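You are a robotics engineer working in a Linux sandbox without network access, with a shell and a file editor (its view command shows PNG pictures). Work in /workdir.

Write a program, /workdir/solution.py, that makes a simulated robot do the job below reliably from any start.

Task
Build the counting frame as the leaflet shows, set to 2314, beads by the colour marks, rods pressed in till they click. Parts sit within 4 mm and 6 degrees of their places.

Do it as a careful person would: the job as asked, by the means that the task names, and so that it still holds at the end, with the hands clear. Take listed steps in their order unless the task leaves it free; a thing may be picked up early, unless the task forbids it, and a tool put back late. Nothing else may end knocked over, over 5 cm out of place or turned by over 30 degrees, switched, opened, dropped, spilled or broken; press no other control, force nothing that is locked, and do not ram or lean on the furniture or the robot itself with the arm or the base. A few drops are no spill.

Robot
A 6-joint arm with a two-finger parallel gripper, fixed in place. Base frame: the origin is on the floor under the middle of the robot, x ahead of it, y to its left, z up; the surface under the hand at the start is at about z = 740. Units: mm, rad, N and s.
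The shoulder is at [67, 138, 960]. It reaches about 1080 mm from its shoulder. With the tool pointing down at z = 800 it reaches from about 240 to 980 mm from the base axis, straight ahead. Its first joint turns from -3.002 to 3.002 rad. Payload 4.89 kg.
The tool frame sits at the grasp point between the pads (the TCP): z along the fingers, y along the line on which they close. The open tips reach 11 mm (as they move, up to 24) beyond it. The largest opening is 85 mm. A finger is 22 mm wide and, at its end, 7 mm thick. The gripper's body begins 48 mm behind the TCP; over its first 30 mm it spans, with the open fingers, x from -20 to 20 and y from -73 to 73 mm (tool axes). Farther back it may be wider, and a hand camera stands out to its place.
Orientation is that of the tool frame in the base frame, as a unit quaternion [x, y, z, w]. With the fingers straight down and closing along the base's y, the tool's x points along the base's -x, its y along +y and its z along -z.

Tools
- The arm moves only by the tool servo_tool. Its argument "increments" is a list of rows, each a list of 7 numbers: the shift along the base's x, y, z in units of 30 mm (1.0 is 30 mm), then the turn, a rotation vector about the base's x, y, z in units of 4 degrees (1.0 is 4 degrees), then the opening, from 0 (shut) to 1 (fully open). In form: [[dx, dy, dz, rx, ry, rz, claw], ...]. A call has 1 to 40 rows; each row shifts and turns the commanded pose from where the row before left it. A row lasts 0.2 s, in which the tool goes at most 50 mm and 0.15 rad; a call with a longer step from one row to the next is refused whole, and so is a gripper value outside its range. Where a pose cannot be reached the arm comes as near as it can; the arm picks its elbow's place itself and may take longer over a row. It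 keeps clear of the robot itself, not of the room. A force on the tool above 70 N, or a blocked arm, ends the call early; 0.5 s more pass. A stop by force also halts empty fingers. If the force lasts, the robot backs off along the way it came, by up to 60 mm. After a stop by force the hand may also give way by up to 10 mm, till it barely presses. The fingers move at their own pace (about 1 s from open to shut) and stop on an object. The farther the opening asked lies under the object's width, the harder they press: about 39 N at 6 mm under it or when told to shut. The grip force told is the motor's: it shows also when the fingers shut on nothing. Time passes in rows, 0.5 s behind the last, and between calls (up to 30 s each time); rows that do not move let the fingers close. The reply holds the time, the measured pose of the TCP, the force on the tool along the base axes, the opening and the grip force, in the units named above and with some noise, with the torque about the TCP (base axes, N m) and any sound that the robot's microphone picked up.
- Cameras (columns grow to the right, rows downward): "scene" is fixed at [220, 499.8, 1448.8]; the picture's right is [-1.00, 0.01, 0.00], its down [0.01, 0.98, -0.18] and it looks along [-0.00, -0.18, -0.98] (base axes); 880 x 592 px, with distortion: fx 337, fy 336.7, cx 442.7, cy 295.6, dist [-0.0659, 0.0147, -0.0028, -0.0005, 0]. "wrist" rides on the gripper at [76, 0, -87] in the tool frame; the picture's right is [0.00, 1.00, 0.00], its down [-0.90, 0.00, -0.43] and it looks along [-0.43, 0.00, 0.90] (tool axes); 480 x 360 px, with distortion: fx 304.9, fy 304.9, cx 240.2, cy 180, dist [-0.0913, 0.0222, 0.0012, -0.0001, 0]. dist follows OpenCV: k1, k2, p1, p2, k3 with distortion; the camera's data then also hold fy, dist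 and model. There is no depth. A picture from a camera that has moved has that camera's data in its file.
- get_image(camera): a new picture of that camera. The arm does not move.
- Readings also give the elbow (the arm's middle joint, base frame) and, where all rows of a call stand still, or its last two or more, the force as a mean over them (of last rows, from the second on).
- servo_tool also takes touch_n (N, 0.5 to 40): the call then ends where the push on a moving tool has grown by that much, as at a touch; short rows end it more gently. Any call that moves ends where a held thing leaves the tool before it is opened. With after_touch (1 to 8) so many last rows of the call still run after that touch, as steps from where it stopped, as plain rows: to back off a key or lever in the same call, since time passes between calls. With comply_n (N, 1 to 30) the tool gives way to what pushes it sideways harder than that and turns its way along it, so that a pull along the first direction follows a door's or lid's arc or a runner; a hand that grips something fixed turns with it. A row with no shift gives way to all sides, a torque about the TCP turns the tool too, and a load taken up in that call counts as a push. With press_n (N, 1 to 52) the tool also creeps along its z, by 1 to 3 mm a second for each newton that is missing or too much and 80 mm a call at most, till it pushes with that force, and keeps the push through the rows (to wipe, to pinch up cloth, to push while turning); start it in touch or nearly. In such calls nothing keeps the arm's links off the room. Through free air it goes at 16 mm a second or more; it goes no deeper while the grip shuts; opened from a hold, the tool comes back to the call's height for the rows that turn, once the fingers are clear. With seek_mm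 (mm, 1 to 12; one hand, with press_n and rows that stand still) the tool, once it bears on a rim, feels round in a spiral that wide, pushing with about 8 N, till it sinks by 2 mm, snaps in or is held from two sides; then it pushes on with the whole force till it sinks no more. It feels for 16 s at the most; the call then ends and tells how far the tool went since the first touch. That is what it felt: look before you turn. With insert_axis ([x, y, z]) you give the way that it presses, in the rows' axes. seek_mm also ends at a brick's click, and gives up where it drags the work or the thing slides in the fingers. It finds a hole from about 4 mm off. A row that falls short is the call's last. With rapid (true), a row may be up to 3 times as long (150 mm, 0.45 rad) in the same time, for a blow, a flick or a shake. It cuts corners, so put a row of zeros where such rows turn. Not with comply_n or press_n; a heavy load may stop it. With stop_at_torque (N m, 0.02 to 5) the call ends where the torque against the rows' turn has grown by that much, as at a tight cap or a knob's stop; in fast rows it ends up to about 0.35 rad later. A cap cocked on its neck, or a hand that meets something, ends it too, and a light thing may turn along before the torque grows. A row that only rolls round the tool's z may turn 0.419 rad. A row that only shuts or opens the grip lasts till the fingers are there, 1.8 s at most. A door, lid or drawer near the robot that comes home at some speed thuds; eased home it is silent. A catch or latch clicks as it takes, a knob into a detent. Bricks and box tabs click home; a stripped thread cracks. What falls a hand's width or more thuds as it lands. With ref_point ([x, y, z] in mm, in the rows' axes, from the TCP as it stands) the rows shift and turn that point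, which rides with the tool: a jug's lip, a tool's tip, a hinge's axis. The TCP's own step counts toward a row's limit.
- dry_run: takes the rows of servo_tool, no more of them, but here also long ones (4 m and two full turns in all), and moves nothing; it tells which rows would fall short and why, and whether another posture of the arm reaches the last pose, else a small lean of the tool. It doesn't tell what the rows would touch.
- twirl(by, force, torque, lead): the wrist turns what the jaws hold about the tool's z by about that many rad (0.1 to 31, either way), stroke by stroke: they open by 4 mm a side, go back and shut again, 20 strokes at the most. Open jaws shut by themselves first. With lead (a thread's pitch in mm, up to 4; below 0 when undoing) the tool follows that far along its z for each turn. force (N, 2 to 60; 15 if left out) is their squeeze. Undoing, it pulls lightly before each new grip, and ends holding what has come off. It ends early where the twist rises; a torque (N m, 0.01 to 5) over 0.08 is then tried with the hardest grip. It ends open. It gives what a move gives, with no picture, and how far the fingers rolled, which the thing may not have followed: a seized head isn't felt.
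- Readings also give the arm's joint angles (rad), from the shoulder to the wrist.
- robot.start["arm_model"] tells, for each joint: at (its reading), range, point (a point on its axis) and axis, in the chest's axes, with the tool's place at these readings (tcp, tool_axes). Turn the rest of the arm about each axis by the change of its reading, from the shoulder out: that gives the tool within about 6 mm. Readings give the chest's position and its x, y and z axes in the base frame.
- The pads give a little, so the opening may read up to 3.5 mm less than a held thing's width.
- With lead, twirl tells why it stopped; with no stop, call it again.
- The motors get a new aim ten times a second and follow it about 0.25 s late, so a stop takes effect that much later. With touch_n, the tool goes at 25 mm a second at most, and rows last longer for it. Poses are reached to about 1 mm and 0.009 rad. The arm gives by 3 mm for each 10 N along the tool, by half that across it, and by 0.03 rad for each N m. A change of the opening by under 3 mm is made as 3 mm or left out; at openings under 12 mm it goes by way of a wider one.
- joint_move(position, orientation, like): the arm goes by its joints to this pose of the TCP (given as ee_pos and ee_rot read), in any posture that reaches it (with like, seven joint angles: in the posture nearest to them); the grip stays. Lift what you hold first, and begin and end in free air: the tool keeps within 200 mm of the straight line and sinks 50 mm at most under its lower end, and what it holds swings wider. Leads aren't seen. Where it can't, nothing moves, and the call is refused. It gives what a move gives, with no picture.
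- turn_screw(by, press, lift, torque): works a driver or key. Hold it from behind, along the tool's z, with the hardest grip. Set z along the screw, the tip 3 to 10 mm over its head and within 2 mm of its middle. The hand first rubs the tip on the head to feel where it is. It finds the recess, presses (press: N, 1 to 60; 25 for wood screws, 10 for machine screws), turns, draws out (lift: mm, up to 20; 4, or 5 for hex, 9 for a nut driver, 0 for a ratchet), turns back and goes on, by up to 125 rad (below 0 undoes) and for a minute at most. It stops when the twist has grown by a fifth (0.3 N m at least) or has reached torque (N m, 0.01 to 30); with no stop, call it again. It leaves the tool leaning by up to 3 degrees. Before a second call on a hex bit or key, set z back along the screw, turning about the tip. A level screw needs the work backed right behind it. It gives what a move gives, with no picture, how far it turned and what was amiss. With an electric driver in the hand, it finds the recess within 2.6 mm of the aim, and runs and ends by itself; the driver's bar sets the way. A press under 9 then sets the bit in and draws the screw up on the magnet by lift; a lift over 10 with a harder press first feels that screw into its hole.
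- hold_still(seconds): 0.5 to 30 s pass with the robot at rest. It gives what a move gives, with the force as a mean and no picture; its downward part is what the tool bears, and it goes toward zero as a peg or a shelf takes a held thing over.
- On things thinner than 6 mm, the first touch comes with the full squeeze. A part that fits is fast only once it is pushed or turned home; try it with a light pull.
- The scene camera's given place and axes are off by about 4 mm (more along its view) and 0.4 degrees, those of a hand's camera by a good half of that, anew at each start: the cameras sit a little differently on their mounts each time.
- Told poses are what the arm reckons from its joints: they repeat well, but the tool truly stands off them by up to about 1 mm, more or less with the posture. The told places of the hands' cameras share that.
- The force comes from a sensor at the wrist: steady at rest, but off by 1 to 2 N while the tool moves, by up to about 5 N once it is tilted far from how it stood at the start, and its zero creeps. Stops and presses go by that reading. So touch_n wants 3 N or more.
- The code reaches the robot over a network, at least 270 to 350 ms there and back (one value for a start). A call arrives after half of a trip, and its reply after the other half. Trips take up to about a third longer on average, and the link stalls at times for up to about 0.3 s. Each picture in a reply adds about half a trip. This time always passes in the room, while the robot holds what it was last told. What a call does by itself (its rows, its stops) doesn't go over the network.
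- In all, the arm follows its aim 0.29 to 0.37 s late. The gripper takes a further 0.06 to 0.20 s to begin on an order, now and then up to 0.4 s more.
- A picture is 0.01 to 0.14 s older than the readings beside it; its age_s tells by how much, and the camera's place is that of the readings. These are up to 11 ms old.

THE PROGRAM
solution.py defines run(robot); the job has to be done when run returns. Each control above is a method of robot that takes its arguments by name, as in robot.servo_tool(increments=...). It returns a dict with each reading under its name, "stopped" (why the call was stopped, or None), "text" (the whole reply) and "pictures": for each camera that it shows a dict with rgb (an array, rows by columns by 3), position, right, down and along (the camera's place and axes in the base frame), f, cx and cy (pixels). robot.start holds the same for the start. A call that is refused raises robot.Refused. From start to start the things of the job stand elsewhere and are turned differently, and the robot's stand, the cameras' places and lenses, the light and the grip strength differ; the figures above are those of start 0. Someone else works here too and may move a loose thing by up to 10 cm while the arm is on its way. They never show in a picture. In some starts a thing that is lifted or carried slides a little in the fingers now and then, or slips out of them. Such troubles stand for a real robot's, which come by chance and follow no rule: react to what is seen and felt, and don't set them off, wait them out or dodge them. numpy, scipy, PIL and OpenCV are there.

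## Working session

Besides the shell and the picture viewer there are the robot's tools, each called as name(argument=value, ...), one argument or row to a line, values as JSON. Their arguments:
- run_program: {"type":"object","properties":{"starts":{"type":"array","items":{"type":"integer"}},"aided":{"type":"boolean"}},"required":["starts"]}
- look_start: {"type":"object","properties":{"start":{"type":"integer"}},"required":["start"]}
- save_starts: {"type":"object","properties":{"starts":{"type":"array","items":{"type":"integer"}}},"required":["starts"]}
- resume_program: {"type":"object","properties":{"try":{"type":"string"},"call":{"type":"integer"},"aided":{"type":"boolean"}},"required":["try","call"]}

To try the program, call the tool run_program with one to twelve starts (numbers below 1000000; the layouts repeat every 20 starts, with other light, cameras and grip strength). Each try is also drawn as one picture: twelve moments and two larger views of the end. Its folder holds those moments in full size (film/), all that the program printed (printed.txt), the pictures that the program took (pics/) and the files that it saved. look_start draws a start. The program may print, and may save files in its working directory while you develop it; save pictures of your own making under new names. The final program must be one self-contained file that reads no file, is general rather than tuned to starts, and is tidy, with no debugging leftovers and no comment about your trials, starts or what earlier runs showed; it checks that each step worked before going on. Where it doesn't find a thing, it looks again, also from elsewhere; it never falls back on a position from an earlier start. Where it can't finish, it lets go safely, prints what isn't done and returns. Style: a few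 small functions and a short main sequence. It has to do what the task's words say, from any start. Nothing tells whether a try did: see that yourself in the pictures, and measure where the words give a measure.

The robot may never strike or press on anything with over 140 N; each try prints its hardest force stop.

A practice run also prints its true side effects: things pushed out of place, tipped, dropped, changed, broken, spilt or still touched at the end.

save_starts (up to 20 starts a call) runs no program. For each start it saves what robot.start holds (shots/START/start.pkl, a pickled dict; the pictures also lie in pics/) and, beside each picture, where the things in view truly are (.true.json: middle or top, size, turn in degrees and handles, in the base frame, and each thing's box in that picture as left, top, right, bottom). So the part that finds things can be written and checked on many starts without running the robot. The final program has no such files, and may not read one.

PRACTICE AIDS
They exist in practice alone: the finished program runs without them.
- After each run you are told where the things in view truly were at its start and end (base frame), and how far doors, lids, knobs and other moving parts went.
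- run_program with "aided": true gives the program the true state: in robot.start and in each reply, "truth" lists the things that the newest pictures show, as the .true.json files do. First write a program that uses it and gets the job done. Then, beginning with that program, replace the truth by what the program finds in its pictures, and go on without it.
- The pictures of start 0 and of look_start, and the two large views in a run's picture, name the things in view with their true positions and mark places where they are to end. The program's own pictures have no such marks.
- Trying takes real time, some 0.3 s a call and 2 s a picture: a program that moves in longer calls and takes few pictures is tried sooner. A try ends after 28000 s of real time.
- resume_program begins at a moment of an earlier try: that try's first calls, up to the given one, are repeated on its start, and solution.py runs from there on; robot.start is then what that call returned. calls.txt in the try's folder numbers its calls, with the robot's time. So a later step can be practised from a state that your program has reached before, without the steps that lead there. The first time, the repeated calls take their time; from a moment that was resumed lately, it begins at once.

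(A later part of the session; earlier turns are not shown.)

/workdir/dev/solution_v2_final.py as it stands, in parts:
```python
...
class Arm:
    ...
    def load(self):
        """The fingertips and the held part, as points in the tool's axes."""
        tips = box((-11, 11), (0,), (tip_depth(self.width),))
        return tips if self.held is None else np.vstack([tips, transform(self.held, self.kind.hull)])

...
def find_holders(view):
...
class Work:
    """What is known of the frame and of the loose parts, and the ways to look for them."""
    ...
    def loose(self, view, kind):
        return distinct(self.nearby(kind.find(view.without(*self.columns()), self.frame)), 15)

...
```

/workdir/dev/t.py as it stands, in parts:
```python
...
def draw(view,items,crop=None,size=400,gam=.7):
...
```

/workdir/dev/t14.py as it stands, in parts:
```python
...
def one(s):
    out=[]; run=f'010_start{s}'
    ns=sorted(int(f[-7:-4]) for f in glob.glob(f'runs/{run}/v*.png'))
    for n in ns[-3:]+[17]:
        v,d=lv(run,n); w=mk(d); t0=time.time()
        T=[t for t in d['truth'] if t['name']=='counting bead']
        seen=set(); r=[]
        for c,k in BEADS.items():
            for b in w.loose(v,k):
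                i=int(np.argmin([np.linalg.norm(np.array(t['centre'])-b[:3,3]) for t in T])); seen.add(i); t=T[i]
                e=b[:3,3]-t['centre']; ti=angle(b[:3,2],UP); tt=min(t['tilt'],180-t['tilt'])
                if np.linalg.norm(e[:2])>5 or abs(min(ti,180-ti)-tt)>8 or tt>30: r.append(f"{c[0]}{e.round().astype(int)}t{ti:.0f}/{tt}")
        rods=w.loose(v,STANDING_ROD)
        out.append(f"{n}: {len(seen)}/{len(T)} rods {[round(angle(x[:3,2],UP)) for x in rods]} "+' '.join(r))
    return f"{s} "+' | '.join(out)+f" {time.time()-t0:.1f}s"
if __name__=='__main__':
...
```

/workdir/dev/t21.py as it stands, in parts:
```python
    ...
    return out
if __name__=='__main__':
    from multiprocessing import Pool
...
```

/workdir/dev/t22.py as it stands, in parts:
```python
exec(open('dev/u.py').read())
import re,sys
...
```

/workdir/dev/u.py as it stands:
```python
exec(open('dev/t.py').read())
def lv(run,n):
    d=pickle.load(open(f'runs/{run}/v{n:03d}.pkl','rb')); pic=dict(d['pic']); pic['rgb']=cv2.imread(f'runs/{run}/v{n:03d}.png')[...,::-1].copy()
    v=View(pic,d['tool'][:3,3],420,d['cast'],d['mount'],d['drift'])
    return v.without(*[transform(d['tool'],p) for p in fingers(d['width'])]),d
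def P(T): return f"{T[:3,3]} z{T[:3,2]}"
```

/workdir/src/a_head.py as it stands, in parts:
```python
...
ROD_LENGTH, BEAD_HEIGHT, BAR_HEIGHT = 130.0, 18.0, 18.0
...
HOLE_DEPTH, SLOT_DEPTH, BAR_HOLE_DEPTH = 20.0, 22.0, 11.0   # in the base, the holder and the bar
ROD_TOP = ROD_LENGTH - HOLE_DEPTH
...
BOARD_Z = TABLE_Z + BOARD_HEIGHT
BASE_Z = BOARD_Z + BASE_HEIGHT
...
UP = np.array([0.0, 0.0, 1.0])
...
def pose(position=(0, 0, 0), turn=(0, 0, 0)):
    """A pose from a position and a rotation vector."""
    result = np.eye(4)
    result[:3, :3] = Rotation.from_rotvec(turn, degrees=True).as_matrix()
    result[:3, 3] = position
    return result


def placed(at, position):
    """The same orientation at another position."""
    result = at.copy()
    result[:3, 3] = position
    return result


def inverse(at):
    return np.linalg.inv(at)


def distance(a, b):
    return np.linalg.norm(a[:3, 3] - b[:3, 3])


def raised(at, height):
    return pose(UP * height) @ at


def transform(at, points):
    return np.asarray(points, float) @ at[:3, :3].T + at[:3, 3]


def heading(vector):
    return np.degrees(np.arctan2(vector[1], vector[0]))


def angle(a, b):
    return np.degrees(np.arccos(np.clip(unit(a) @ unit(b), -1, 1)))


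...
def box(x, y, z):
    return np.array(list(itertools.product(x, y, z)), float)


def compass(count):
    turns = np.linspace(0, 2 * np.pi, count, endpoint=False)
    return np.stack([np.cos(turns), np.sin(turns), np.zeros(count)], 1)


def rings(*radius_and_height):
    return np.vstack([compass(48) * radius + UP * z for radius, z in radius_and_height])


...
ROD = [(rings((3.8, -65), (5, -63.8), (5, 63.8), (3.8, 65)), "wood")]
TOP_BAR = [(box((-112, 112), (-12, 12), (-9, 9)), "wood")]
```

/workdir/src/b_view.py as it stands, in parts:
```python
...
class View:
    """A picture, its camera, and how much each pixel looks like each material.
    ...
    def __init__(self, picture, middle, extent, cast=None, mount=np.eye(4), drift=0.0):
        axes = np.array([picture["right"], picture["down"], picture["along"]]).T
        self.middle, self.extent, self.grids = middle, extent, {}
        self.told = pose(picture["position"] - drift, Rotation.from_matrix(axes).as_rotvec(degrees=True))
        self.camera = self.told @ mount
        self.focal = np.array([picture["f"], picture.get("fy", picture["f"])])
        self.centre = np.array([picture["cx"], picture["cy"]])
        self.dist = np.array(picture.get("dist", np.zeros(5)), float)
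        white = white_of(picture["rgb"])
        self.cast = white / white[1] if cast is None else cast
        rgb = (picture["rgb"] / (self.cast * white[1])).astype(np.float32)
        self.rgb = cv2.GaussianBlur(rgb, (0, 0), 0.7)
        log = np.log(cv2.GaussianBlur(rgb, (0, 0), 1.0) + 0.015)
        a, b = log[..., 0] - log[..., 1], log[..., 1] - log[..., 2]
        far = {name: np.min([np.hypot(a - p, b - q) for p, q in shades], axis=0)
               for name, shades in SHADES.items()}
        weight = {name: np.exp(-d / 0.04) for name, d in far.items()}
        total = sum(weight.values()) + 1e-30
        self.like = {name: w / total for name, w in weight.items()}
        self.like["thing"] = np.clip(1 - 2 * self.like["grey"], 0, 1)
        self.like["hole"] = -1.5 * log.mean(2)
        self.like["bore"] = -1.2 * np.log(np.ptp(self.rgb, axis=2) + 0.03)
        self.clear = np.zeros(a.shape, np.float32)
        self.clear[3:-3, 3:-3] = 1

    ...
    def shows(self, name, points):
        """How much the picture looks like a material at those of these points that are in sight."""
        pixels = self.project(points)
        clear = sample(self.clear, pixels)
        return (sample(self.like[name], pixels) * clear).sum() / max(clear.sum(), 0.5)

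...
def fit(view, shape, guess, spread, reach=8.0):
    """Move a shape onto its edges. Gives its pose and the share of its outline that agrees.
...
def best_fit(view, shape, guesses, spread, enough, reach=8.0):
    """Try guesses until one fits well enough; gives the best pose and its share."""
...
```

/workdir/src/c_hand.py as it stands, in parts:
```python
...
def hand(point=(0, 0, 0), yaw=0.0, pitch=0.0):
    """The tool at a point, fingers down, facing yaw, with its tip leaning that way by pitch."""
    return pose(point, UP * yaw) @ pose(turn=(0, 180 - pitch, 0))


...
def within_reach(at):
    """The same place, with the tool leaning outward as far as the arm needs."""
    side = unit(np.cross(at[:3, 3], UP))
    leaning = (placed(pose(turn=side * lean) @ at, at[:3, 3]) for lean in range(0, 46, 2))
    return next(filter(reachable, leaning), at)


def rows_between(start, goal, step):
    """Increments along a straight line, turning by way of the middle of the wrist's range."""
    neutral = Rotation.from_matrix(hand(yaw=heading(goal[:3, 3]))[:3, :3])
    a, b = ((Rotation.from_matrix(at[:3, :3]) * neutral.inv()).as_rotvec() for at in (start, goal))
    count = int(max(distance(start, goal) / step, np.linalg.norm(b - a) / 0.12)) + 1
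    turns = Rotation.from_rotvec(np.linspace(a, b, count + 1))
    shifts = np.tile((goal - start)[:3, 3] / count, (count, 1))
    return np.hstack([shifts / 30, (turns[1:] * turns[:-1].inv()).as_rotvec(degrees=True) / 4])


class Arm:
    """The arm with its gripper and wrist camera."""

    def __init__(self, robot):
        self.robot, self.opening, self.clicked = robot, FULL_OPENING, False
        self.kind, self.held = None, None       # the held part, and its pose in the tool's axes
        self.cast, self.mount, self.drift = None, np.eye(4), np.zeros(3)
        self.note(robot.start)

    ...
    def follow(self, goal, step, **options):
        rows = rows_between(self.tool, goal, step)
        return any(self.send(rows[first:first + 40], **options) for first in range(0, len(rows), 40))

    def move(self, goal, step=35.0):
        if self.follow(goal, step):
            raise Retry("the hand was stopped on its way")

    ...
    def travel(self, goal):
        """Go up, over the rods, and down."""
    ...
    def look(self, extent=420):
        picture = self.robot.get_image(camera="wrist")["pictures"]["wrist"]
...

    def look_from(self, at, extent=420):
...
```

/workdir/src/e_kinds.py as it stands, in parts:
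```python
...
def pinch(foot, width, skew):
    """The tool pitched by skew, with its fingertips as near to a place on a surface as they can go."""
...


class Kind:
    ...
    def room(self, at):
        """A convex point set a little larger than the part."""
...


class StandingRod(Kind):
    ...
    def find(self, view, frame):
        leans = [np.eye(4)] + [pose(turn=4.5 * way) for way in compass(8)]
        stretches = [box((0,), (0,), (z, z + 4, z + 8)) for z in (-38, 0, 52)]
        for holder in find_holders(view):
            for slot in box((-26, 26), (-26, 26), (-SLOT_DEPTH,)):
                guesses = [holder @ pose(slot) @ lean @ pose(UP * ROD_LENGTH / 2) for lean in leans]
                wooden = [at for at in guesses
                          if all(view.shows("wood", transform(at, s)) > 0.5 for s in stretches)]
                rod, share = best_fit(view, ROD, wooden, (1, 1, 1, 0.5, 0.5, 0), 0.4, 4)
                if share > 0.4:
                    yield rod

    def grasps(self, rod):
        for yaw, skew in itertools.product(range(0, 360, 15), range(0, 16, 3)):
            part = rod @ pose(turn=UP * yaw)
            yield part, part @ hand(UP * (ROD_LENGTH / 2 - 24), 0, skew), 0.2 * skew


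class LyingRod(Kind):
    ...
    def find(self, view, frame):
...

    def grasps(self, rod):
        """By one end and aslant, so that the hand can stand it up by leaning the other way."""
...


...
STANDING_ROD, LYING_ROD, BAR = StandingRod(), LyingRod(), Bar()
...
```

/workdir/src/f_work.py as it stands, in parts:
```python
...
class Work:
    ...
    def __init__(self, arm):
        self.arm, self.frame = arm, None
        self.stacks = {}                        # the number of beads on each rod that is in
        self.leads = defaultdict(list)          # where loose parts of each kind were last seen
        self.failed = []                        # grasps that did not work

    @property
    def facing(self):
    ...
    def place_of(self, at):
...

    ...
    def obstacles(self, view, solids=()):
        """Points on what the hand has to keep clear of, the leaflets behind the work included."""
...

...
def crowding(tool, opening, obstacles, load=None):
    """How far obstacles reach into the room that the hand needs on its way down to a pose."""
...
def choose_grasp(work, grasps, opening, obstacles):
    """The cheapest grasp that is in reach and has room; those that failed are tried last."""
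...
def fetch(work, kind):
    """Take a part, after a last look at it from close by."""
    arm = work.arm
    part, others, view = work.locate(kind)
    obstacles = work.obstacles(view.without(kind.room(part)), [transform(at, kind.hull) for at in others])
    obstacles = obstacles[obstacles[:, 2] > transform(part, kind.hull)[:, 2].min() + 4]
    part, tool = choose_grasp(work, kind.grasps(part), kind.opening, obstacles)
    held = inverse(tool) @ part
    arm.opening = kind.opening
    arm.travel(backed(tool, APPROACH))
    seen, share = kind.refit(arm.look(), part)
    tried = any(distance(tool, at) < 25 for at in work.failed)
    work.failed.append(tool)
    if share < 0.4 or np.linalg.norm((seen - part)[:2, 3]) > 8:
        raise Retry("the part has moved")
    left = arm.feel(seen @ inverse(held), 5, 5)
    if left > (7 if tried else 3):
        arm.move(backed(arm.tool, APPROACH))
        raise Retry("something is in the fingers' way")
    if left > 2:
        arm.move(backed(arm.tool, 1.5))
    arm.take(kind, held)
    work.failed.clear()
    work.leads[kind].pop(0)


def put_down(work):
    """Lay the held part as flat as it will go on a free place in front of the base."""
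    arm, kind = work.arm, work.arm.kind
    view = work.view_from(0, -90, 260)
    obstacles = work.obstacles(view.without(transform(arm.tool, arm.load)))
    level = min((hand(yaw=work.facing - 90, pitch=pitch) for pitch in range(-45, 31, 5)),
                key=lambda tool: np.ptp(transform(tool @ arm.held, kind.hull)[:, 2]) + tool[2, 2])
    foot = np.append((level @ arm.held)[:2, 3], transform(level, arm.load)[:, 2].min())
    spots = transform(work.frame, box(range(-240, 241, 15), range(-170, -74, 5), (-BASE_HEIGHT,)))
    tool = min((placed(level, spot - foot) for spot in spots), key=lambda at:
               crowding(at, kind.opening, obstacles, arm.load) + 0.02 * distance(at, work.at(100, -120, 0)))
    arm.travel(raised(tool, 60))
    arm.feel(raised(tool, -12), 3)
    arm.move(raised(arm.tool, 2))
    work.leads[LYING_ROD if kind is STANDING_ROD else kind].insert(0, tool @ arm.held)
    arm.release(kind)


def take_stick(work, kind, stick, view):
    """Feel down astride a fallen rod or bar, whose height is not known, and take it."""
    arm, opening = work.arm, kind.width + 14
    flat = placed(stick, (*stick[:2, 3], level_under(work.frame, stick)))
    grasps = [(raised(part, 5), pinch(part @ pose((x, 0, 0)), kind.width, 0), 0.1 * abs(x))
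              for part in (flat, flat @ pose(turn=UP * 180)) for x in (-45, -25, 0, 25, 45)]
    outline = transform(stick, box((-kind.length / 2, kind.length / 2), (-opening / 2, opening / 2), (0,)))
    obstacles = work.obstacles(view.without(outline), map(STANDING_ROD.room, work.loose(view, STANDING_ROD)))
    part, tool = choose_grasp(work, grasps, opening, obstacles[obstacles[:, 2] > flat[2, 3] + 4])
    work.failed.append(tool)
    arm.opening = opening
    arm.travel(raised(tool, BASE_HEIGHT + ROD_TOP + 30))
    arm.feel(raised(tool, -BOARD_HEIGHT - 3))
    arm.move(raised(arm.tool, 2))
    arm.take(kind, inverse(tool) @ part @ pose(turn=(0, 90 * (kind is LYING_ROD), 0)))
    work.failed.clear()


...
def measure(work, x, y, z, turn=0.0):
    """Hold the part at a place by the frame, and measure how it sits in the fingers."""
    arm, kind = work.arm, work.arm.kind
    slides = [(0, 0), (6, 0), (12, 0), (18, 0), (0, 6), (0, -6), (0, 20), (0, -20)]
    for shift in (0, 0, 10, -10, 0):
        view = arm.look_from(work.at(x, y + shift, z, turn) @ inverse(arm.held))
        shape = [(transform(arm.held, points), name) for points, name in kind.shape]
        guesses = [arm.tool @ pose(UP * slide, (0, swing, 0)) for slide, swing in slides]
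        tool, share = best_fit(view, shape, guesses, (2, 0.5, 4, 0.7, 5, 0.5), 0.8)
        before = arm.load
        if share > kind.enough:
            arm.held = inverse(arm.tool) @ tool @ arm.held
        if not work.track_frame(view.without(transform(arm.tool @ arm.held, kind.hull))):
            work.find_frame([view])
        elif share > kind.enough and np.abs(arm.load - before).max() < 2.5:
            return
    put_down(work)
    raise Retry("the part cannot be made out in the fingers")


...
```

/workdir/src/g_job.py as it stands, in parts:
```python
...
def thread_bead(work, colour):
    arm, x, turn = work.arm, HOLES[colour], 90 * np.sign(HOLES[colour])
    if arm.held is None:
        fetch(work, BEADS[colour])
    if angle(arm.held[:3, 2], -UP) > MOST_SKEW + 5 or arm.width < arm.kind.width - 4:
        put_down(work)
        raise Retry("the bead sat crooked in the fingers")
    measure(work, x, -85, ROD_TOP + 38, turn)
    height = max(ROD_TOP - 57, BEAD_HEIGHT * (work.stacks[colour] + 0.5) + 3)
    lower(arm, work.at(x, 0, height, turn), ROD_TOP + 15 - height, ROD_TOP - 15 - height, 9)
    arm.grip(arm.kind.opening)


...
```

```bash
cd /workdir; cat > dev/seq.py <<'E'
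import sys,json,glob,numpy as np
run,cx,cy,a,b=sys.argv[1],*map(float,sys.argv[2:6])
T={int(l.split()[0]):l.split()[1] for l in open(f'runs/{run}/calls.txt') if l.strip()}
out=[]
for f in sorted(glob.glob(f'runs/{run}/pics/*_wrist.json')):
    n=int(f.split('/')[-1][:3]); j=json.load(open(f))
    if a<=n<=b:
        p=np.array(j['position'])-(cx,cy,780); out.append(f"{n}@{T.get(n)}:({(p[0]-p[1])*.7071:.0f},{(p[0]+p[1])*.7071:.0f},{p[2]:.0f})")
print(' '.join(out))
E
python3 dev/seq.py 016_start106 555 484 150 230; python3 dev/seq.py 016_start101 555 414 300 370; python3 dev/seq.py 016_start100 449 520 14 130; ls runs/016_start101/pics | wc -l
```

```text
154@272.9:(-169,-84,251) 156@275.9:(-169,-84,245) 166@293.4:(-45,-130,272) 168@298.7:(194,-40,276) 171@300.8:(221,-35,109) 178@313.7:(-167,-84,250) 187@330.9:(-46,-129,272) 189@334.1:(194,-240,276) 192@341.1:(191,-211,122) 199@354.0:(-106,-84,250) 204@362.5:(-16,-130,272) 206@364.6:(-30,-185,276) 208@371.6:(-287,-155,277) 211@378.4:(-345,-102,122) 218@387.6:(-106,-85,251) 228@404.7:(-15,-130,272) 230@407.6:(318,-86,277)
303@563.5:(170,-85,250) 311@577.5:(48,-131,272) 313@583.7:(304,-225,277) 316@590.8:(305,-196,122) 322@599.2:(170,-86,250) 332@614.9:(47,-130,272) 334@617.1:(200,-140,277) 337@623.5:(196,-114,122) 344@635.1:(47,-132,273) 346@639.1:(197,-140,276) 349@646.0:(252,-91,122) 355@662.1:(170,-86,251) 364@678.2:(48,-131,272) 366@687.8:(-13,-236,277) 369@693.0:(-111,-143,134)
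14@24.2:(-73,-1,177) 17@29.2:(3,-12,227) 21@35.6:(-250,-187,386) 23@45.0:(0,-185,386) 26@48.8:(250,-186,387) 29@55.6:(-216,-83,277) 32@60.9:(-215,-58,218) 41@77.1:(-93,-123,222) 57@103.1:(-265,-83,276) 61@112.4:(-266,-55,220) 77@146.9:(-249,-188,387) 80@154.7:(0,-185,388) 82@160.4:(-249,16,276) 85@163.8:(250,-185,387) 87@167.5:(359,-105,387) 90@172.6:(130,-76,386) 92@176.6:(-131,-77,387) 95@182.0:(-359,-137,387) 97@184.2:(-251,-276,387) 100@187.7:(1,-276,386) 102@193.5:(250,-276,386) 105@199.5:(-215,-30,278) 108@204.2:(-216,-6,219) 116@219.6:(-31,-122,223)
190
```

```bash
cd /workdir; cat > dev/showp.py <<'E'
import sys,cv2,numpy as np,glob
ims=[]
for a in sys.argv[2:]:
    s,n=a.split(':'); fs=sorted(glob.glob(f'runs/{sys.argv[1]}_start{s}/pics/*_wrist.png')); f=[f for f in fs if int(f.split('/')[-1][:3])<=int(n)][-1]
    im=cv2.imread(f); im=(255*(im/255/max(np.percentile(im,99)/255,.3)).clip(0,1)**.8).astype(np.uint8)
    cv2.putText(im,f'{s}:{f.split("/")[-1][:3]}',(5,20),0,.6,(0,0,255),2); ims.append(im)
while len(ims)%3 and len(ims)>3: ims.append(ims[0]*0)
cv2.imwrite('dev/a.png',np.vstack([np.hstack(ims[i:i+3]) for i in range(0,len(ims),3)]))
E
python3 dev/seq.py 016_start106 555 484 228 280; python3 dev/seq.py 016_start101 555 414 366 450; sed -n 60,77p runs/016_start100/calls.txt | tr '\n' ';'; sed -n 369,392p runs/016_start101/calls.txt | tr '\n' ';';sed -n 230,250p runs/016_start106/calls.txt | tr '\n' ';'; python3 dev/showp.py 016 100:77 100:82 100:105 101:392 101:398 101:404
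```

```text
228@404.7:(-15,-130,272) 230@407.6:(318,-86,277) 233@421.5:(322,20,144) 241@435.5:(-106,-84,249) 251@452.5:(-15,-128,272) 253@455.4:(-249,-185,386) 255@458.4:(2,-185,388) 257@470.8:(250,-184,387) 260@474.5:(361,-105,386) 262@479.2:(131,-74,386) 264@482.1:(-128,-75,386) 266@485.1:(-359,-135,387) 268@491.5:(-249,-275,386) 270@494.3:(1,-273,387) 272@497.2:(250,-274,387) 275@502.2:(-15,-130,272) 277@505.3:(251,-300,276) 279@508.3:(-248,-184,386)
366@687.8:(-13,-236,277) 369@693.0:(-111,-143,134) 375@705.4:(-114,-110,251) 394@748.5:(-250,-187,388) 396@751.8:(-96,-66,275) 398@755.8:(-81,-63,276) 408@779.8:(-250,-187,387) 410@785.0:(-90,-67,276) 412@790.0:(-80,-64,275) 422@809.4:(-250,-187,386) 424@813.4:(-95,-68,276) 426@818.6:(-81,-63,275) 436@843.0:(-249,-185,387) 438@848.3:(-95,-66,274) 440@850.0:(-80,-63,275) 449@870.4:(-250,-187,387)
60 112.1 s servo_tool;61 112.4 s get_image;62 116.3 s servo_tool;63 116.7 s get_image;64 121.3 s servo_tool;65 121.6 s get_image;66 126.5 s servo_tool;67 126.8 s get_image;68 129.7 s servo_tool;69 130.1 s get_image;70 133.4 s servo_tool;71 133.8 s get_image;72 137.3 s servo_tool;73 137.6 s get_image;74 142.0 s servo_tool;75 142.4 s get_image;76 146.5 s servo_tool;77 146.9 s get_image;369 693.0 s servo_tool;370 694.5 s servo_tool;371 698.2 s servo_tool;372 698.5 s get_image;373 703.6 s servo_tool;374 703.9 s get_image;375 705.4 s servo_tool;376 705.7 s get_image;377 708.0 s servo_tool;378 714.9 s servo_tool;379 716.0 s servo_tool;380 718.2 s servo_tool;381 720.3 s servo_tool;382 721.6 s servo_tool;383 723.6 s servo_tool;384 727.3 s servo_tool;385 727.6 s get_image;386 732.7 s servo_tool;387 733.0 s get_image;388 734.5 s servo_tool;389 734.8 s get_image;390 737.1 s servo_tool;391 743.5 s servo_tool;392 744.6 s servo_tool;230 407.6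 s get_image;231 410.3 s servo_tool;232 410.6 s get_image;233 421.5 s servo_tool;234 421.8 s get_image;235 424.9 s servo_tool;236 425.2 s get_image;237 429.6 s servo_tool;238 429.9 s get_image;239 432.5 s servo_tool;240 432.8 s get_image;241 435.5 s servo_tool;242 435.8 s get_image;243 441.1 s servo_tool;244 441.4 s get_image;245 444.0 s servo_tool;246 444.3 s get_image;247 447.0 s servo_tool;248 447.3 s get_image;249 449.9 s servo_tool;250 450.2 s get_image;
```

View /workdir/dev/a.png

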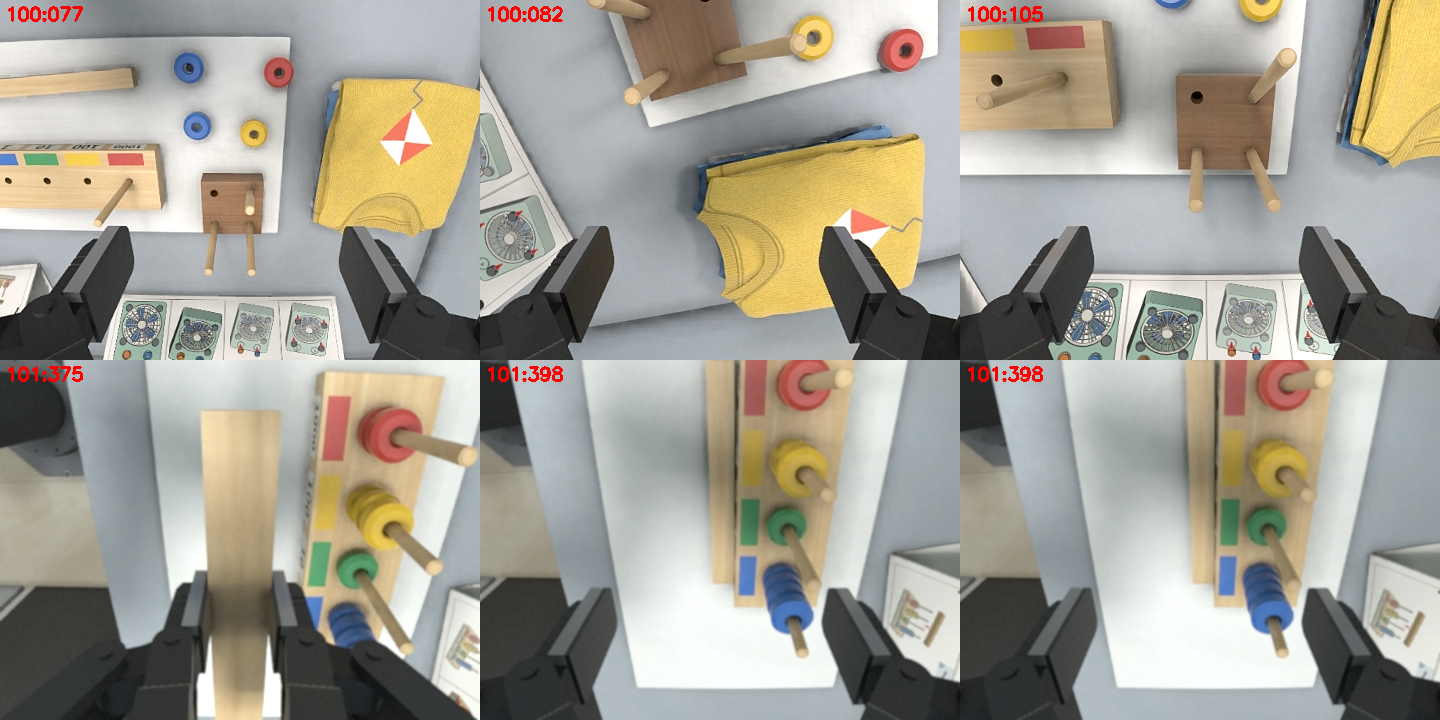

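```bash
cd /workdir; f(){ sed -n "$2,$3p" runs/016_start$1/calls.txt | awk '{printf "%s:%.0f%s ", $1,$2,($4=="get_image"?"P":"")}'; echo; echo; }; f 100 50 112; f 101 360 400; f 106 225 256; sed -n 60,62p runs/016_start100/calls.txt; ls runs/016_start100/pics | grep png | tr '\n' ' ' | sed 's/_wrist.png//g'
```

```text
50:92 51:93 52:95 53:98 54:100 55:101 56:102 57:103 58:107 59:108 60:112 61:112P 62:116 63:117P 64:121 65:122P 66:126 67:127P 68:130 69:130P 70:133 71:134P 72:137 73:138P 74:142 75:142P 76:146 77:147P 78:151 79:151P 80:155 81:155P 82:160 83:161P 84:163 85:164 86:164P 87:168 88:169 89:171 90:173 91:175 92:177 93:177P 94:179 95:182 96:183 97:184 98:185 99:186 100:188 101:190 102:194 103:196 104:198 105:200 106:202 107:204 108:204P 109:206 110:208 111:208P 112:211 

360:674 361:674P 362:676 363:676P 364:678 365:687 366:688 367:690 368:692 369:693 370:694 371:698 372:698P 373:704 374:704P 375:705 376:706P 377:708 378:715 379:716 380:718 381:720 382:722 383:724 384:727 385:728P 386:733 387:733P 388:734 389:735P 390:737 391:744 392:745 393:747 394:748 395:750 396:752 397:756 398:756P 399:761 400:761P 

225:402 226:402P 227:404 228:405P 229:407 230:408P 231:410 232:411P 233:422 234:422P 235:425 236:425P 237:430 238:430P 239:432 240:433P 241:436 242:436P 243:441 244:441P 245:444 246:444P 247:447 248:447P 249:450 250:450P 251:452 252:453P 253:455 254:456P 255:458 256:459P 

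60 112.1 s servo_tool
61 112.4 s get_image
62 116.3 s servo_tool
000_scene.png 000 002 004 007 009 012 014 017 021 023 026 029 032 041 057 061 077 080 082 085 087 090 092 095 097 100 102 105 108 116 134 137 145 161 164 166 168 171 173 175 177 179 182 192 195 197 199 201 204 206 208 210 213 215 217 219 221 224 226 228 230 232 234 236 246 248 250 252 255 257 259 261 263 265 268 270 272 274 276 278 281 283 285 287 289 299 301 303 306 308 310 312 314 316 318 321 323 325 327 329 331 333 335 338 340 342 352 354 356 358 360 362 364 366 369 371 373 375 377 379 381 383 385 388 390 392 394 402 405 407 409 411 413 415 417 419 421 424 426 428 430 432 434 436 438 440 442 444 447 456 458 460 463 465 467 469 471 473 475 477 479 481 483 485 488 490 492 494 496 498 500 509 512 514 516 518 520 522 524 526 528 530 532 534 536 539 541 543 545 547 549 551 560 562 565 567 569 571 573 575 577 579 581 
```

```bash
cd /workdir; cat > dev/seq.py <<'E'
import sys,json,glob,numpy as np
run,cx,cy,a,b=sys.argv[1],*map(float,sys.argv[2:6])
C=[l.split() for l in open(f'runs/{run}/calls.txt') if l.strip()]
fs=iter(sorted(glob.glob(f'runs/{run}/pics/*_wrist.json'))[1:]); out=[]
for n,t,_,k in C:
    s=f"{n}:{float(t):.1f}"
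    if k=='get_image':
        f=next(fs); p=np.array(json.load(open(f))['position'])-(cx,cy,780); s=f"{n}P{f.split('/')[-1][:3]}({(p[0]-p[1])*.7071:.0f},{(p[0]+p[1])*.7071:.0f},{p[2]:.0f})"
    if a<=int(n)<=b: out.append(s)
print(' '.join(out)); print()
E
python3 dev/seq.py 016_start106 555 484 196 230; python3 dev/seq.py 016_start101 555 414 318 365; python3 dev/seq.py 016_start100 449 520 42 62
```

```text
196P233(322,20,144) 197:350.7 198:352.5 199:354.0 200:355.9 201:359.0 202:360.0 203P241(-106,-84,249) 204:362.5 205:363.5 206:364.6 207:365.7 208:371.6 209:373.2 210:374.7 211:378.4 212P251(-15,-128,272) 213:381.4 214P253(-249,-185,386) 215:384.4 216P255(2,-185,388) 217:387.3 218P257(250,-184,387) 219:393.1 220P260(361,-105,386) 221:395.8 222P262(131,-74,386) 223:398.8 224P264(-128,-75,386) 225:401.8 226P266(-359,-135,387) 227:404.4 228P268(-249,-275,386) 229:407.3 230P270(1,-273,387)

318:593.0 319P366(-13,-236,277) 320:597.1 321:598.9 322P369(-111,-143,134) 323:602.5 324:604.2 325:605.8 326:607.5 327:608.7 328P375(-114,-110,251) 329:611.1 330:612.2 331:613.7 332:614.9 333:616.0 334:617.1 335:618.3 336:622.2 337:623.5 338:625.5 339:626.6 340:627.8 341:628.9 342:630.0 343:633.8 344:635.1 345:638.8 346P394(-250,-187,388) 347:644.2 348P396(-96,-66,275) 349:646.0 350P398(-81,-63,276) 351:648.5 352:656.9 353:658.0 354:659.9 355:662.1 356:663.4 357:664.9 358:668.7 359P408(-250,-187,387) 360:674.0 361P410(-90,-67,276) 362:675.8 363P412(-80,-64,275) 364:678.2 365:686.6

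42:78.5 43:80.5 44:82.6 45P057(-265,-83,276) 46:84.8 47:86.0 48P061(-266,-55,220) 49:89.7 50:91.5 51:93.0 52:94.8 53:98.5 54:99.7 55:100.8 56:102.0 57:103.1 58:107.0 59:108.3 60:112.1 61P077(-249,-188,387) 62:116.3
```

```bash
cd /workdir; python3 dev/showp.py 016 106:218 106:230 106:233 106:241 106:251 106:253
```

```text
(no output)
```

View /workdir/dev/a.png

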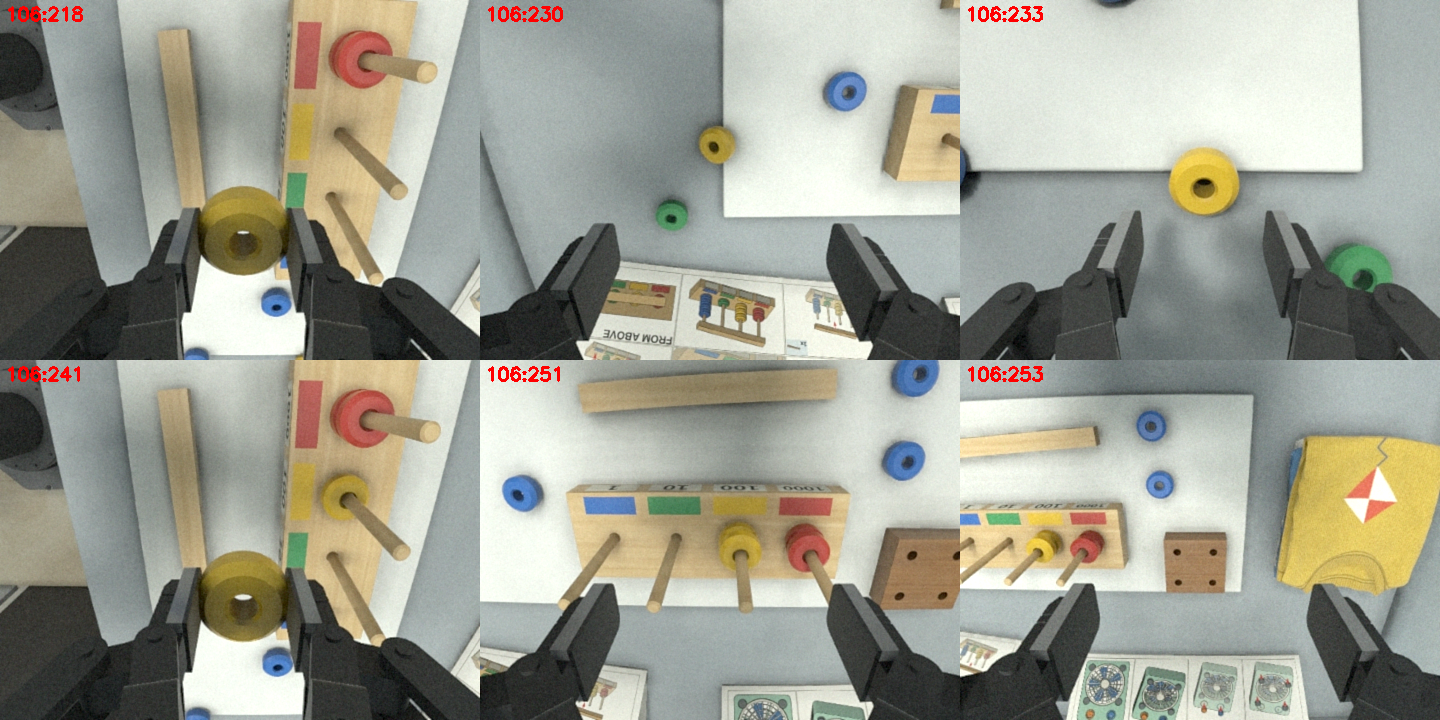

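```bash
cd /workdir; python3 - <<'E'
def sub(f,a,b):
    s=open(f).read(); assert s.count(a)==1,(f,a,s.count(a)); open(f,'w').write(s.replace(a,b))
sub('src/a_head.py','''def placed(at, position):''','''def turn_of(at):
    return Rotation.from_matrix(at[:3, :3]).as_rotvec(degrees=True)


def placed(at, position):''')
sub('src/b_view.py','Rotation.from_matrix(axes).as_rotvec(degrees=True))','turn_of(axes))')
s=open('src/c_hand.py').read()
a=s.index("def rows_between"); b=s.index("class Arm:")
s=s[:a]+'''def poses_between(start, goal, step):
    """Poses along a straight line, turning by way of the middle of the wrist's range."""
    neutral = hand(yaw=heading(goal[:3, 3]))
    a, b = (np.append(at[:3, 3], turn_of(at @ inverse(neutral))) for at in (start, goal))
    count = int(max(distance(start, goal) / step, np.linalg.norm(b[3:] - a[3:]) / 6.9)) + 1
    return [pose(x[:3], x[3:]) @ neutral for x in np.linspace(a, b, count + 1)]


'''+s[b:]
open('src/c_hand.py','w').write(s)
sub('src/c_hand.py','''        rows = rows_between(self.tool, goal, step)
''','''        poses = poses_between(self.tool, goal, step)
        rows = [[*(b - a)[:3, 3] / 30, *turn_of(b @ inverse(a)) / 4] for a, b in zip(poses, poses[1:])]
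''')
sub('src/f_work.py','''        self.failed = []                        # grasps that did not work
''','''        self.failed = []                        # grasps that did not work
        self.tall = None                        # points on the tall things around the part last taken
''')
sub('src/f_work.py','''    part, tool = choose_grasp(work, kind.grasps(part), kind.opening, obstacles)
''','''    work.tall = obstacles[obstacles[:, 2] > BASE_Z + 3]
    part, tool = choose_grasp(work, kind.grasps(part), kind.opening, obstacles)
''')
sub('src/f_work.py','''def put_down(work):''','''def carry(work, goal):
    """Bring the held part to a pose, keeping it low and going round the frame where there is room."""
    arm = work.arm
    if distance(arm.tool, goal) < 30:
        return arm.move(goal)
    corner = placed(arm.tool, work.at(work.place_of(arm.tool)[0], work.place_of(goal)[1], 0)[:3, 3])
    for height, via in itertools.product((45, 70, 95, 120), ([], [corner])):
        way = [within_reach(raised(at, BOARD_Z + height - transform(at, arm.load)[:, 2].min()))
               for at in (arm.tool, *via, goal)] + [goal]
        poses = [at for a, b in zip(way, way[1:]) for at in poses_between(a, b, 15)]
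        if not any(crowding(at, arm.width, work.tall, arm.load) for at in poses):
            for at in way:
                arm.move(at)
            return
    arm.travel(goal)


def put_down(work):''')
sub('src/f_work.py','''        view = arm.look_from(work.at(x, y + shift, z, turn) @ inverse(arm.held))
''','''        carry(work, within_reach(work.at(x, y + shift, z, turn) @ inverse(arm.held)))
        view = arm.look()
''')
sub('src/g_job.py','measure(work, x, -85, ROD_TOP + 38, turn)','measure(work, x, -95, ROD_TOP + 38, turn)')
sub('src/f_work.py','''    grasps = [(raised(part, 5), pinch(part @ pose((x, 0, 0)), kind.width, 0), 0.1 * abs(x))
              for part in (flat, flat @ pose(turn=UP * 180)) for x in (-45, -25, 0, 25, 45)]
''','''    grasps = [(raised(part, 5), pinch(part @ pose((x, y, 0)), kind.width, 0), 0.1 * abs(x) + 0.3 * abs(y))
              for part in (flat, flat @ pose(turn=UP * 180))
              for x, y, _ in box((-45, -25, 0, 25, 45), (-4, 0, 4), (0,))]
''')
s=open('src/e_kinds.py').read()
a=s.index("        leans = [np.eye(4)]"); b=s.index("    def grasps(self, rod):\n        for yaw, skew")
s=s[:a]+'''        """A rod that has dropped back into its slot leans the more, the less deep it sits."""
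        leans = [pose(turn=lean * way) @ pose(UP * (ROD_LENGTH / 2 - 100 / max(lean, 100 / SLOT_DEPTH)))
                 for lean in range(0, 28, 3) for way in compass(2 * lean + 1)]
        stretches = [box((0,), (0,), (z, z + 4, z + 8)) for z in (52, 0, -38)]
        for holder in find_holders(view):
            for slot in box((-26, 26), (-26, 26), (0,)):
                guesses = (holder @ pose(slot) @ lean for lean in leans)
                wooden = (at for at in guesses
                          if all(view.shows("wood", transform(at, s)) > 0.5 for s in stretches))
                rod, share = best_fit(view, ROD, wooden, (1, 1, 1, 0.5, 0.5, 0), 0.4, 4)
                if share > 0.4:
                    yield rod

'''+s[b:]
open('src/e_kinds.py','w').write(s)
E
cat > dev/t23.py <<'E'
exec(open('dev/u.py').read())
import json
def pv(f):
    j=json.load(open(f+'.json')); j['rgb']=cv2.imread(f+'.png')[...,::-1].copy(); j.setdefault('f',j.get('fx')); j['position']=np.array(j['position'])
    cam=pose(j['position'],turn_of(np.array([j['right'],j['down'],j['along']]).T))
    return View(j,cam[:3,3]+cam[:3,2]*200,420)
if __name__=='__main__':
  ims=[]
  for n in (77,92,95,97,105,134,161,173,175,177):
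    v=pv(f'runs/016_start100/pics/{n:03d}_wrist'); t0=time.time(); R=list(STANDING_ROD.find(v,None))
    print(n,f'{time.time()-t0:.1f}s',[(r[:3,3].round().tolist(),round(angle(r[:3,2],UP)),round(fit(v,ROD,r,(1,1,1,.5,.5,0),4)[1],2)) for r in R])
    ims.append(draw(v,[(ROD,r) for r in R]))
  cv2.imwrite('dev/a.png',np.vstack([np.hstack(ims[0:3]),np.hstack(ims[3:6])]))
E
python3 dev/t23.py
```

```text
77 0.2s [([276.0, 719.0, 821.0], 1, np.float64(0.6)), ([348.0, 720.0, 820.0], 0, np.float64(0.73)), ([311.0, 756.0, 820.0], 0, np.float64(0.79))]
92 0.2s [([263.0, 704.0, 832.0], 19, np.float64(0.98)), ([348.0, 720.0, 820.0], 0, np.float64(0.83)), ([311.0, 756.0, 820.0], 0, np.float64(0.82))]
95 0.1s [([262.0, 705.0, 832.0], 19, np.float64(0.96)), ([334.0, 718.0, 832.0], 15, np.float64(0.83)), ([312.0, 757.0, 819.0], 0, np.float64(0.79))]
97 0.2s [([276.0, 719.0, 821.0], 1, np.float64(0.79)), ([348.0, 720.0, 820.0], 0, np.float64(0.78)), ([311.0, 757.0, 820.0], 0, np.float64(0.86))]
105 0.2s [([348.0, 720.0, 820.0], 0, np.float64(0.87)), ([311.0, 757.0, 820.0], 0, np.float64(0.85)), ([266.0, 705.0, 833.0], 16, np.float64(0.74))]
134 0.2s [([267.0, 711.0, 832.0], 12, np.float64(0.51)), ([311.0, 757.0, 820.0], 0, np.float64(0.85))]
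161 0.2s [([261.0, 701.0, 833.0], 22, np.float64(1.0))]
173 0.2s [([262.0, 701.0, 833.0], 22, np.float64(0.95))]
175 0.2s [([257.0, 707.0, 832.0], 22, np.float64(0.89))]
177 0.2s [([262.0, 702.0, 833.0], 21, np.float64(0.9))]
```

```bash
cd /workdir; python3 - <<'E'
def sub(f,a,b):
    s=open(f).read(); assert s.count(a)==1,(f,a,s.count(a)); open(f,'w').write(s.replace(a,b))
sub('src/a_head.py','''TOP_BAR = ''','''ROD_HEAD = [(rings((5, -35), (5, 63.8), (3.8, 65)), "wood")]
TOP_BAR = ''')
sub('src/e_kinds.py','best_fit(view, ROD, wooden, (1, 1, 1, 0.5, 0.5, 0), 0.4, 4)','best_fit(view, ROD_HEAD, wooden, (1, 1, 1, 0.5, 0.5, 0), 0.85, 4)')
E
sed -i 's/fit(v,ROD,r,(1,1,1,.5,.5,0),4)\[1\],2)/float(fit(v,ROD_HEAD,r,(1,1,1,.5,.5,0),4)[1]),2)/' dev/t23.py; python3 dev/t23.py
cat > dev/t24.py <<'E'
exec(open('dev/u.py').read())
def one(run):
    out=[]
    ns=sorted(int(f[-7:-4]) for f in glob.glob(f'runs/{run}/v*.png'))
    for n in ns[7:]:
        d=pickle.load(open(f'runs/{run}/v{n:03d}.pkl','rb'))
        if d['held'] is not None or d['tool'][2,3]<950 or len(d['stacks'])==4: continue
        v,d=lv(run,n); w=Work(None); w.frame=d['frame']; w.stacks=d['stacks']; t0=time.time()
        T=[t for t in d['truth'] if t['name']=='wooden rod']
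        R=w.loose(v,STANDING_ROD); dt=time.time()-t0
        for b in R:
            t=min(T,key=lambda t:np.linalg.norm(np.array(t['centre'])-b[:3,3])) if T else dict(centre=(0,0,0),tilt=0)
            out.append((run,n,np.linalg.norm(b[:3,3]-t['centre']),angle(b[:3,2],UP),t['tilt'],w.place_of(d['tool']).round(),dt))
    return out
if __name__=='__main__':
    from multiprocessing import Pool
    cv2.setNumThreads(1)
    R=sum(Pool(2).map(one,[r[5:] for r in glob.glob('runs/015_*')+glob.glob('runs/017_*')+glob.glob('runs/010_*')]),[])
    E=np.array([r[2] for r in R]); print(len(R),np.percentile(E,[50,90,99]),np.percentile([r[6] for r in R],[50,90,100]))
    near=[r for r in R if r[5][2]<250]; print(len(near),np.percentile([r[2] for r in near],[50,90,99,100]))
    for r in [r for r in near if r[2]>4][:20]+[r for r in R if r[2]>8][:20]: print(r[0],r[1],f'{r[2]:.0f} {r[3]:.0f} {r[4]}',r[5])
E
python3 dev/t24.py
```

```text
77 0.3s [([262.0, 704.0, 833.0], 18, 1.0), ([348.0, 720.0, 820.0], 0, 0.91), ([311.0, 757.0, 820.0], 0, 0.98)]
92 0.2s [([263.0, 704.0, 832.0], 19, 0.96), ([349.0, 720.0, 820.0], 0, 1.0), ([311.0, 757.0, 820.0], 0, 0.95)]
95 0.2s [([262.0, 705.0, 832.0], 19, 1.0), ([331.0, 717.0, 833.0], 18, 0.85), ([312.0, 757.0, 819.0], 0, 1.0)]
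97 0.2s [([276.0, 719.0, 821.0], 0, 0.97), ([348.0, 720.0, 820.0], 0, 0.9), ([311.0, 757.0, 820.0], 0, 0.95)]
105 0.3s [([348.0, 720.0, 820.0], 0, 1.0), ([311.0, 757.0, 820.0], 0, 1.0), ([263.0, 704.0, 833.0], 19, 0.93)]
134 0.3s [([261.0, 702.0, 834.0], 20, 0.93), ([311.0, 757.0, 820.0], 0, 0.99)]
161 0.2s [([261.0, 701.0, 833.0], 21, 1.0)]
173 0.2s [([263.0, 700.0, 833.0], 22, 0.96)]
175 0.2s [([256.0, 707.0, 832.0], 22, 0.88)]
177 0.2s [([263.0, 702.0, 833.0], 21, 0.81)]
745 [ 1.38 18.49 30.3 ] [0.22 1.09 1.48]
251 [ 1.13  5.36 44.63 61.97]
015_start53 27 8 5 0 [-214.   -5.  190.]
015_start53 51 7 5 0 [-266.   -5.  189.]
015_start53 112 5 28 31 [-267.   46.  189.]
015_start53 130 62 15 111 [-245.  -26.  188.]
015_start53 214 59 25 111 [-211.   -9.  187.]
015_start53 216 59 25 111 [-211.   -9.  189.]
015_start15 177 27 25 0 [-266.   -7.  190.]
015_start20 23 6 5 0 [-214.   -7.  189.]
015_start20 47 7 5 0 [-266.   -7.  190.]
015_start2 43 18 15 0 [-111.  -71.  189.]
015_start2 45 7 5 0 [-106.  -66.  188.]
015_start14 69 28 27 0 [-34. -13. 188.]
015_start1 23 7 5 0 [-215.   -6.  189.]
010_start5 23 7 5 0 [-215.   -6.  190.]
010_start16 148 5 4 6 [-275. -175.  190.]
010_start16 148 29 27 0 [-275. -175.  190.]
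010_start16 148 30 27 6 [-275. -175.  190.]
010_start16 191 23 21 6 [-193. -101.  190.]
010_start18 40 8 5 0 [-266.   -7.  190.]
010_start4 45 7 5 0 [-266.   -8.  190.]
015_start53 94 13 9 0 [   0. -110.  300.]
015_start53 128 61 18 111 [-251. -111.  300.]
015_start53 130 62 15 111 [-245.  -26.  188.]
015_start53 197 69 15 111 [-130.    1.  300.]
015_start53 212 62 21 111 [-250. -110.  301.]
015_start53 214 59 25 111 [-211.   -9.  187.]
015_start53 216 59 25 111 [-211.   -9.  189.]
015_start15 19 28 27 0 [   0. -110.  300.]
015_start15 75 21 18 0 [-360.  -61.  300.]
015_start15 171 28 27 0 [-251. -111.  300.]
015_start15 177 27 25 0 [-266.   -7.  190.]
015_start20 17 13 9 0 [-250. -110.  300.]
015_start2 17 27 27 0 [-250. -109.  300.]
015_start2 19 29 27 0 [  -0. -110.  299.]
015_start2 43 18 15 0 [-111.  -71.  189.]
015_start14 23 29 27 0 [  -0. -109.  301.]
015_start14 69 28 27 0 [-34. -13. 188.]
015_start1 19 29 27 0 [   0. -110.  300.]
015_start10 17 13 9 0 [-250. -111.  300.]
015_start19 17 24 21 0 [-250. -111.  300.]
```

```bash
cd /workdir; python3 - <<'E'
s=open('src/e_kinds.py').read()
a=s.index('        """A rod that has dropped back'); b=s.index("    def grasps(self, rod):\n        for yaw, skew")
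s=s[:a]+'''        """Rods upright in the holder, or else one that has dropped back and sticks in a slot's mouth."""
        for holder in find_holders(view):
            yield from (list(self.in_slots(view, holder, ROD, (0, 4.5), 0.4))
                        or self.in_slots(view, holder, ROD_HEAD, range(7, 26, 3), 0.85))

    def in_slots(self, view, holder, shape, leans, enough):
        stances = [pose(turn=lean * way) @ pose(UP * (ROD_LENGTH / 2 - min(SLOT_DEPTH, 100 / max(lean, 1))))
                   for lean in leans for way in compass(int(1.7 * lean) + 1)]
        stretches = [box((0,), (0,), (z, z + 4, z + 8)) for z in (52, 0, -38)]
        for slot in box((-26, 26), (-26, 26), (0,)):
            guesses = (holder @ pose(slot) @ stance for stance in stances)
            wooden = (at for at in guesses
                      if all(view.shows("wood", transform(at, s)) > 0.5 for s in stretches))
            rod, share = best_fit(view, shape, wooden, (1, 1, 1, 0.5, 0.5, 0), enough, 4)
            if share > enough:
                yield rod

'''+s[b:]
open('src/e_kinds.py','w').write(s)
E
python3 dev/t23.py; python3 dev/t24.py
```

```text
77 0.2s [([276.0, 719.0, 821.0], 1, 0.68), ([348.0, 720.0, 820.0], 0, 0.91), ([311.0, 756.0, 820.0], 0, 0.98)]
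92 0.1s [([348.0, 720.0, 820.0], 0, 1.0), ([311.0, 756.0, 820.0], 0, 0.95)]
95 0.1s [([312.0, 757.0, 819.0], 0, 0.98)]
97 0.1s [([276.0, 719.0, 821.0], 1, 0.97), ([348.0, 720.0, 820.0], 0, 0.92), ([311.0, 757.0, 820.0], 0, 0.95)]
105 0.2s [([348.0, 720.0, 820.0], 0, 1.0), ([311.0, 757.0, 820.0], 0, 1.0)]
134 0.1s [([311.0, 757.0, 820.0], 0, 0.96)]
161 0.2s [([261.0, 701.0, 833.0], 22, 1.0)]
173 0.2s [([263.0, 701.0, 833.0], 22, 0.96)]
175 0.2s [([255.0, 708.0, 832.0], 22, 0.87)]
177 0.2s [([261.0, 701.0, 833.0], 22, 1.0)]
670 [ 1.27  2.4  16.55] [0.15 0.2  0.45]
238 [ 1.09  2.16  2.93 20.77]
010_start16 148 6 5 6 [-275. -175.  190.]
010_start1 163 21 19 0 [-305. -148.  189.]
010_start5 72 14 10 0 [  1. -61. 261.]
010_start16 105 20 16 6 [  -0. -121.  260.]
010_start16 124 20 16 6 [  -0. -120.  260.]
010_start16 146 20 16 6 [  -1. -120.  259.]
010_start18 134 15 10 0 [-360.  -61.  300.]
010_start18 160 18 13 0 [-360.  -60.  300.]
010_start12 71 17 13 0 [  1. -60. 260.]
010_start12 118 17 13 0 [  -1. -120.  259.]
010_start12 140 17 13 0 [  -1. -120.  259.]
010_start11 72 17 13 0 [  1. -60. 260.]
010_start1 91 16 13 0 [  1. -61. 261.]
010_start1 163 21 19 0 [-305. -148.  189.]
010_start1 220 13 10 0 [  1. -60. 260.]
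```

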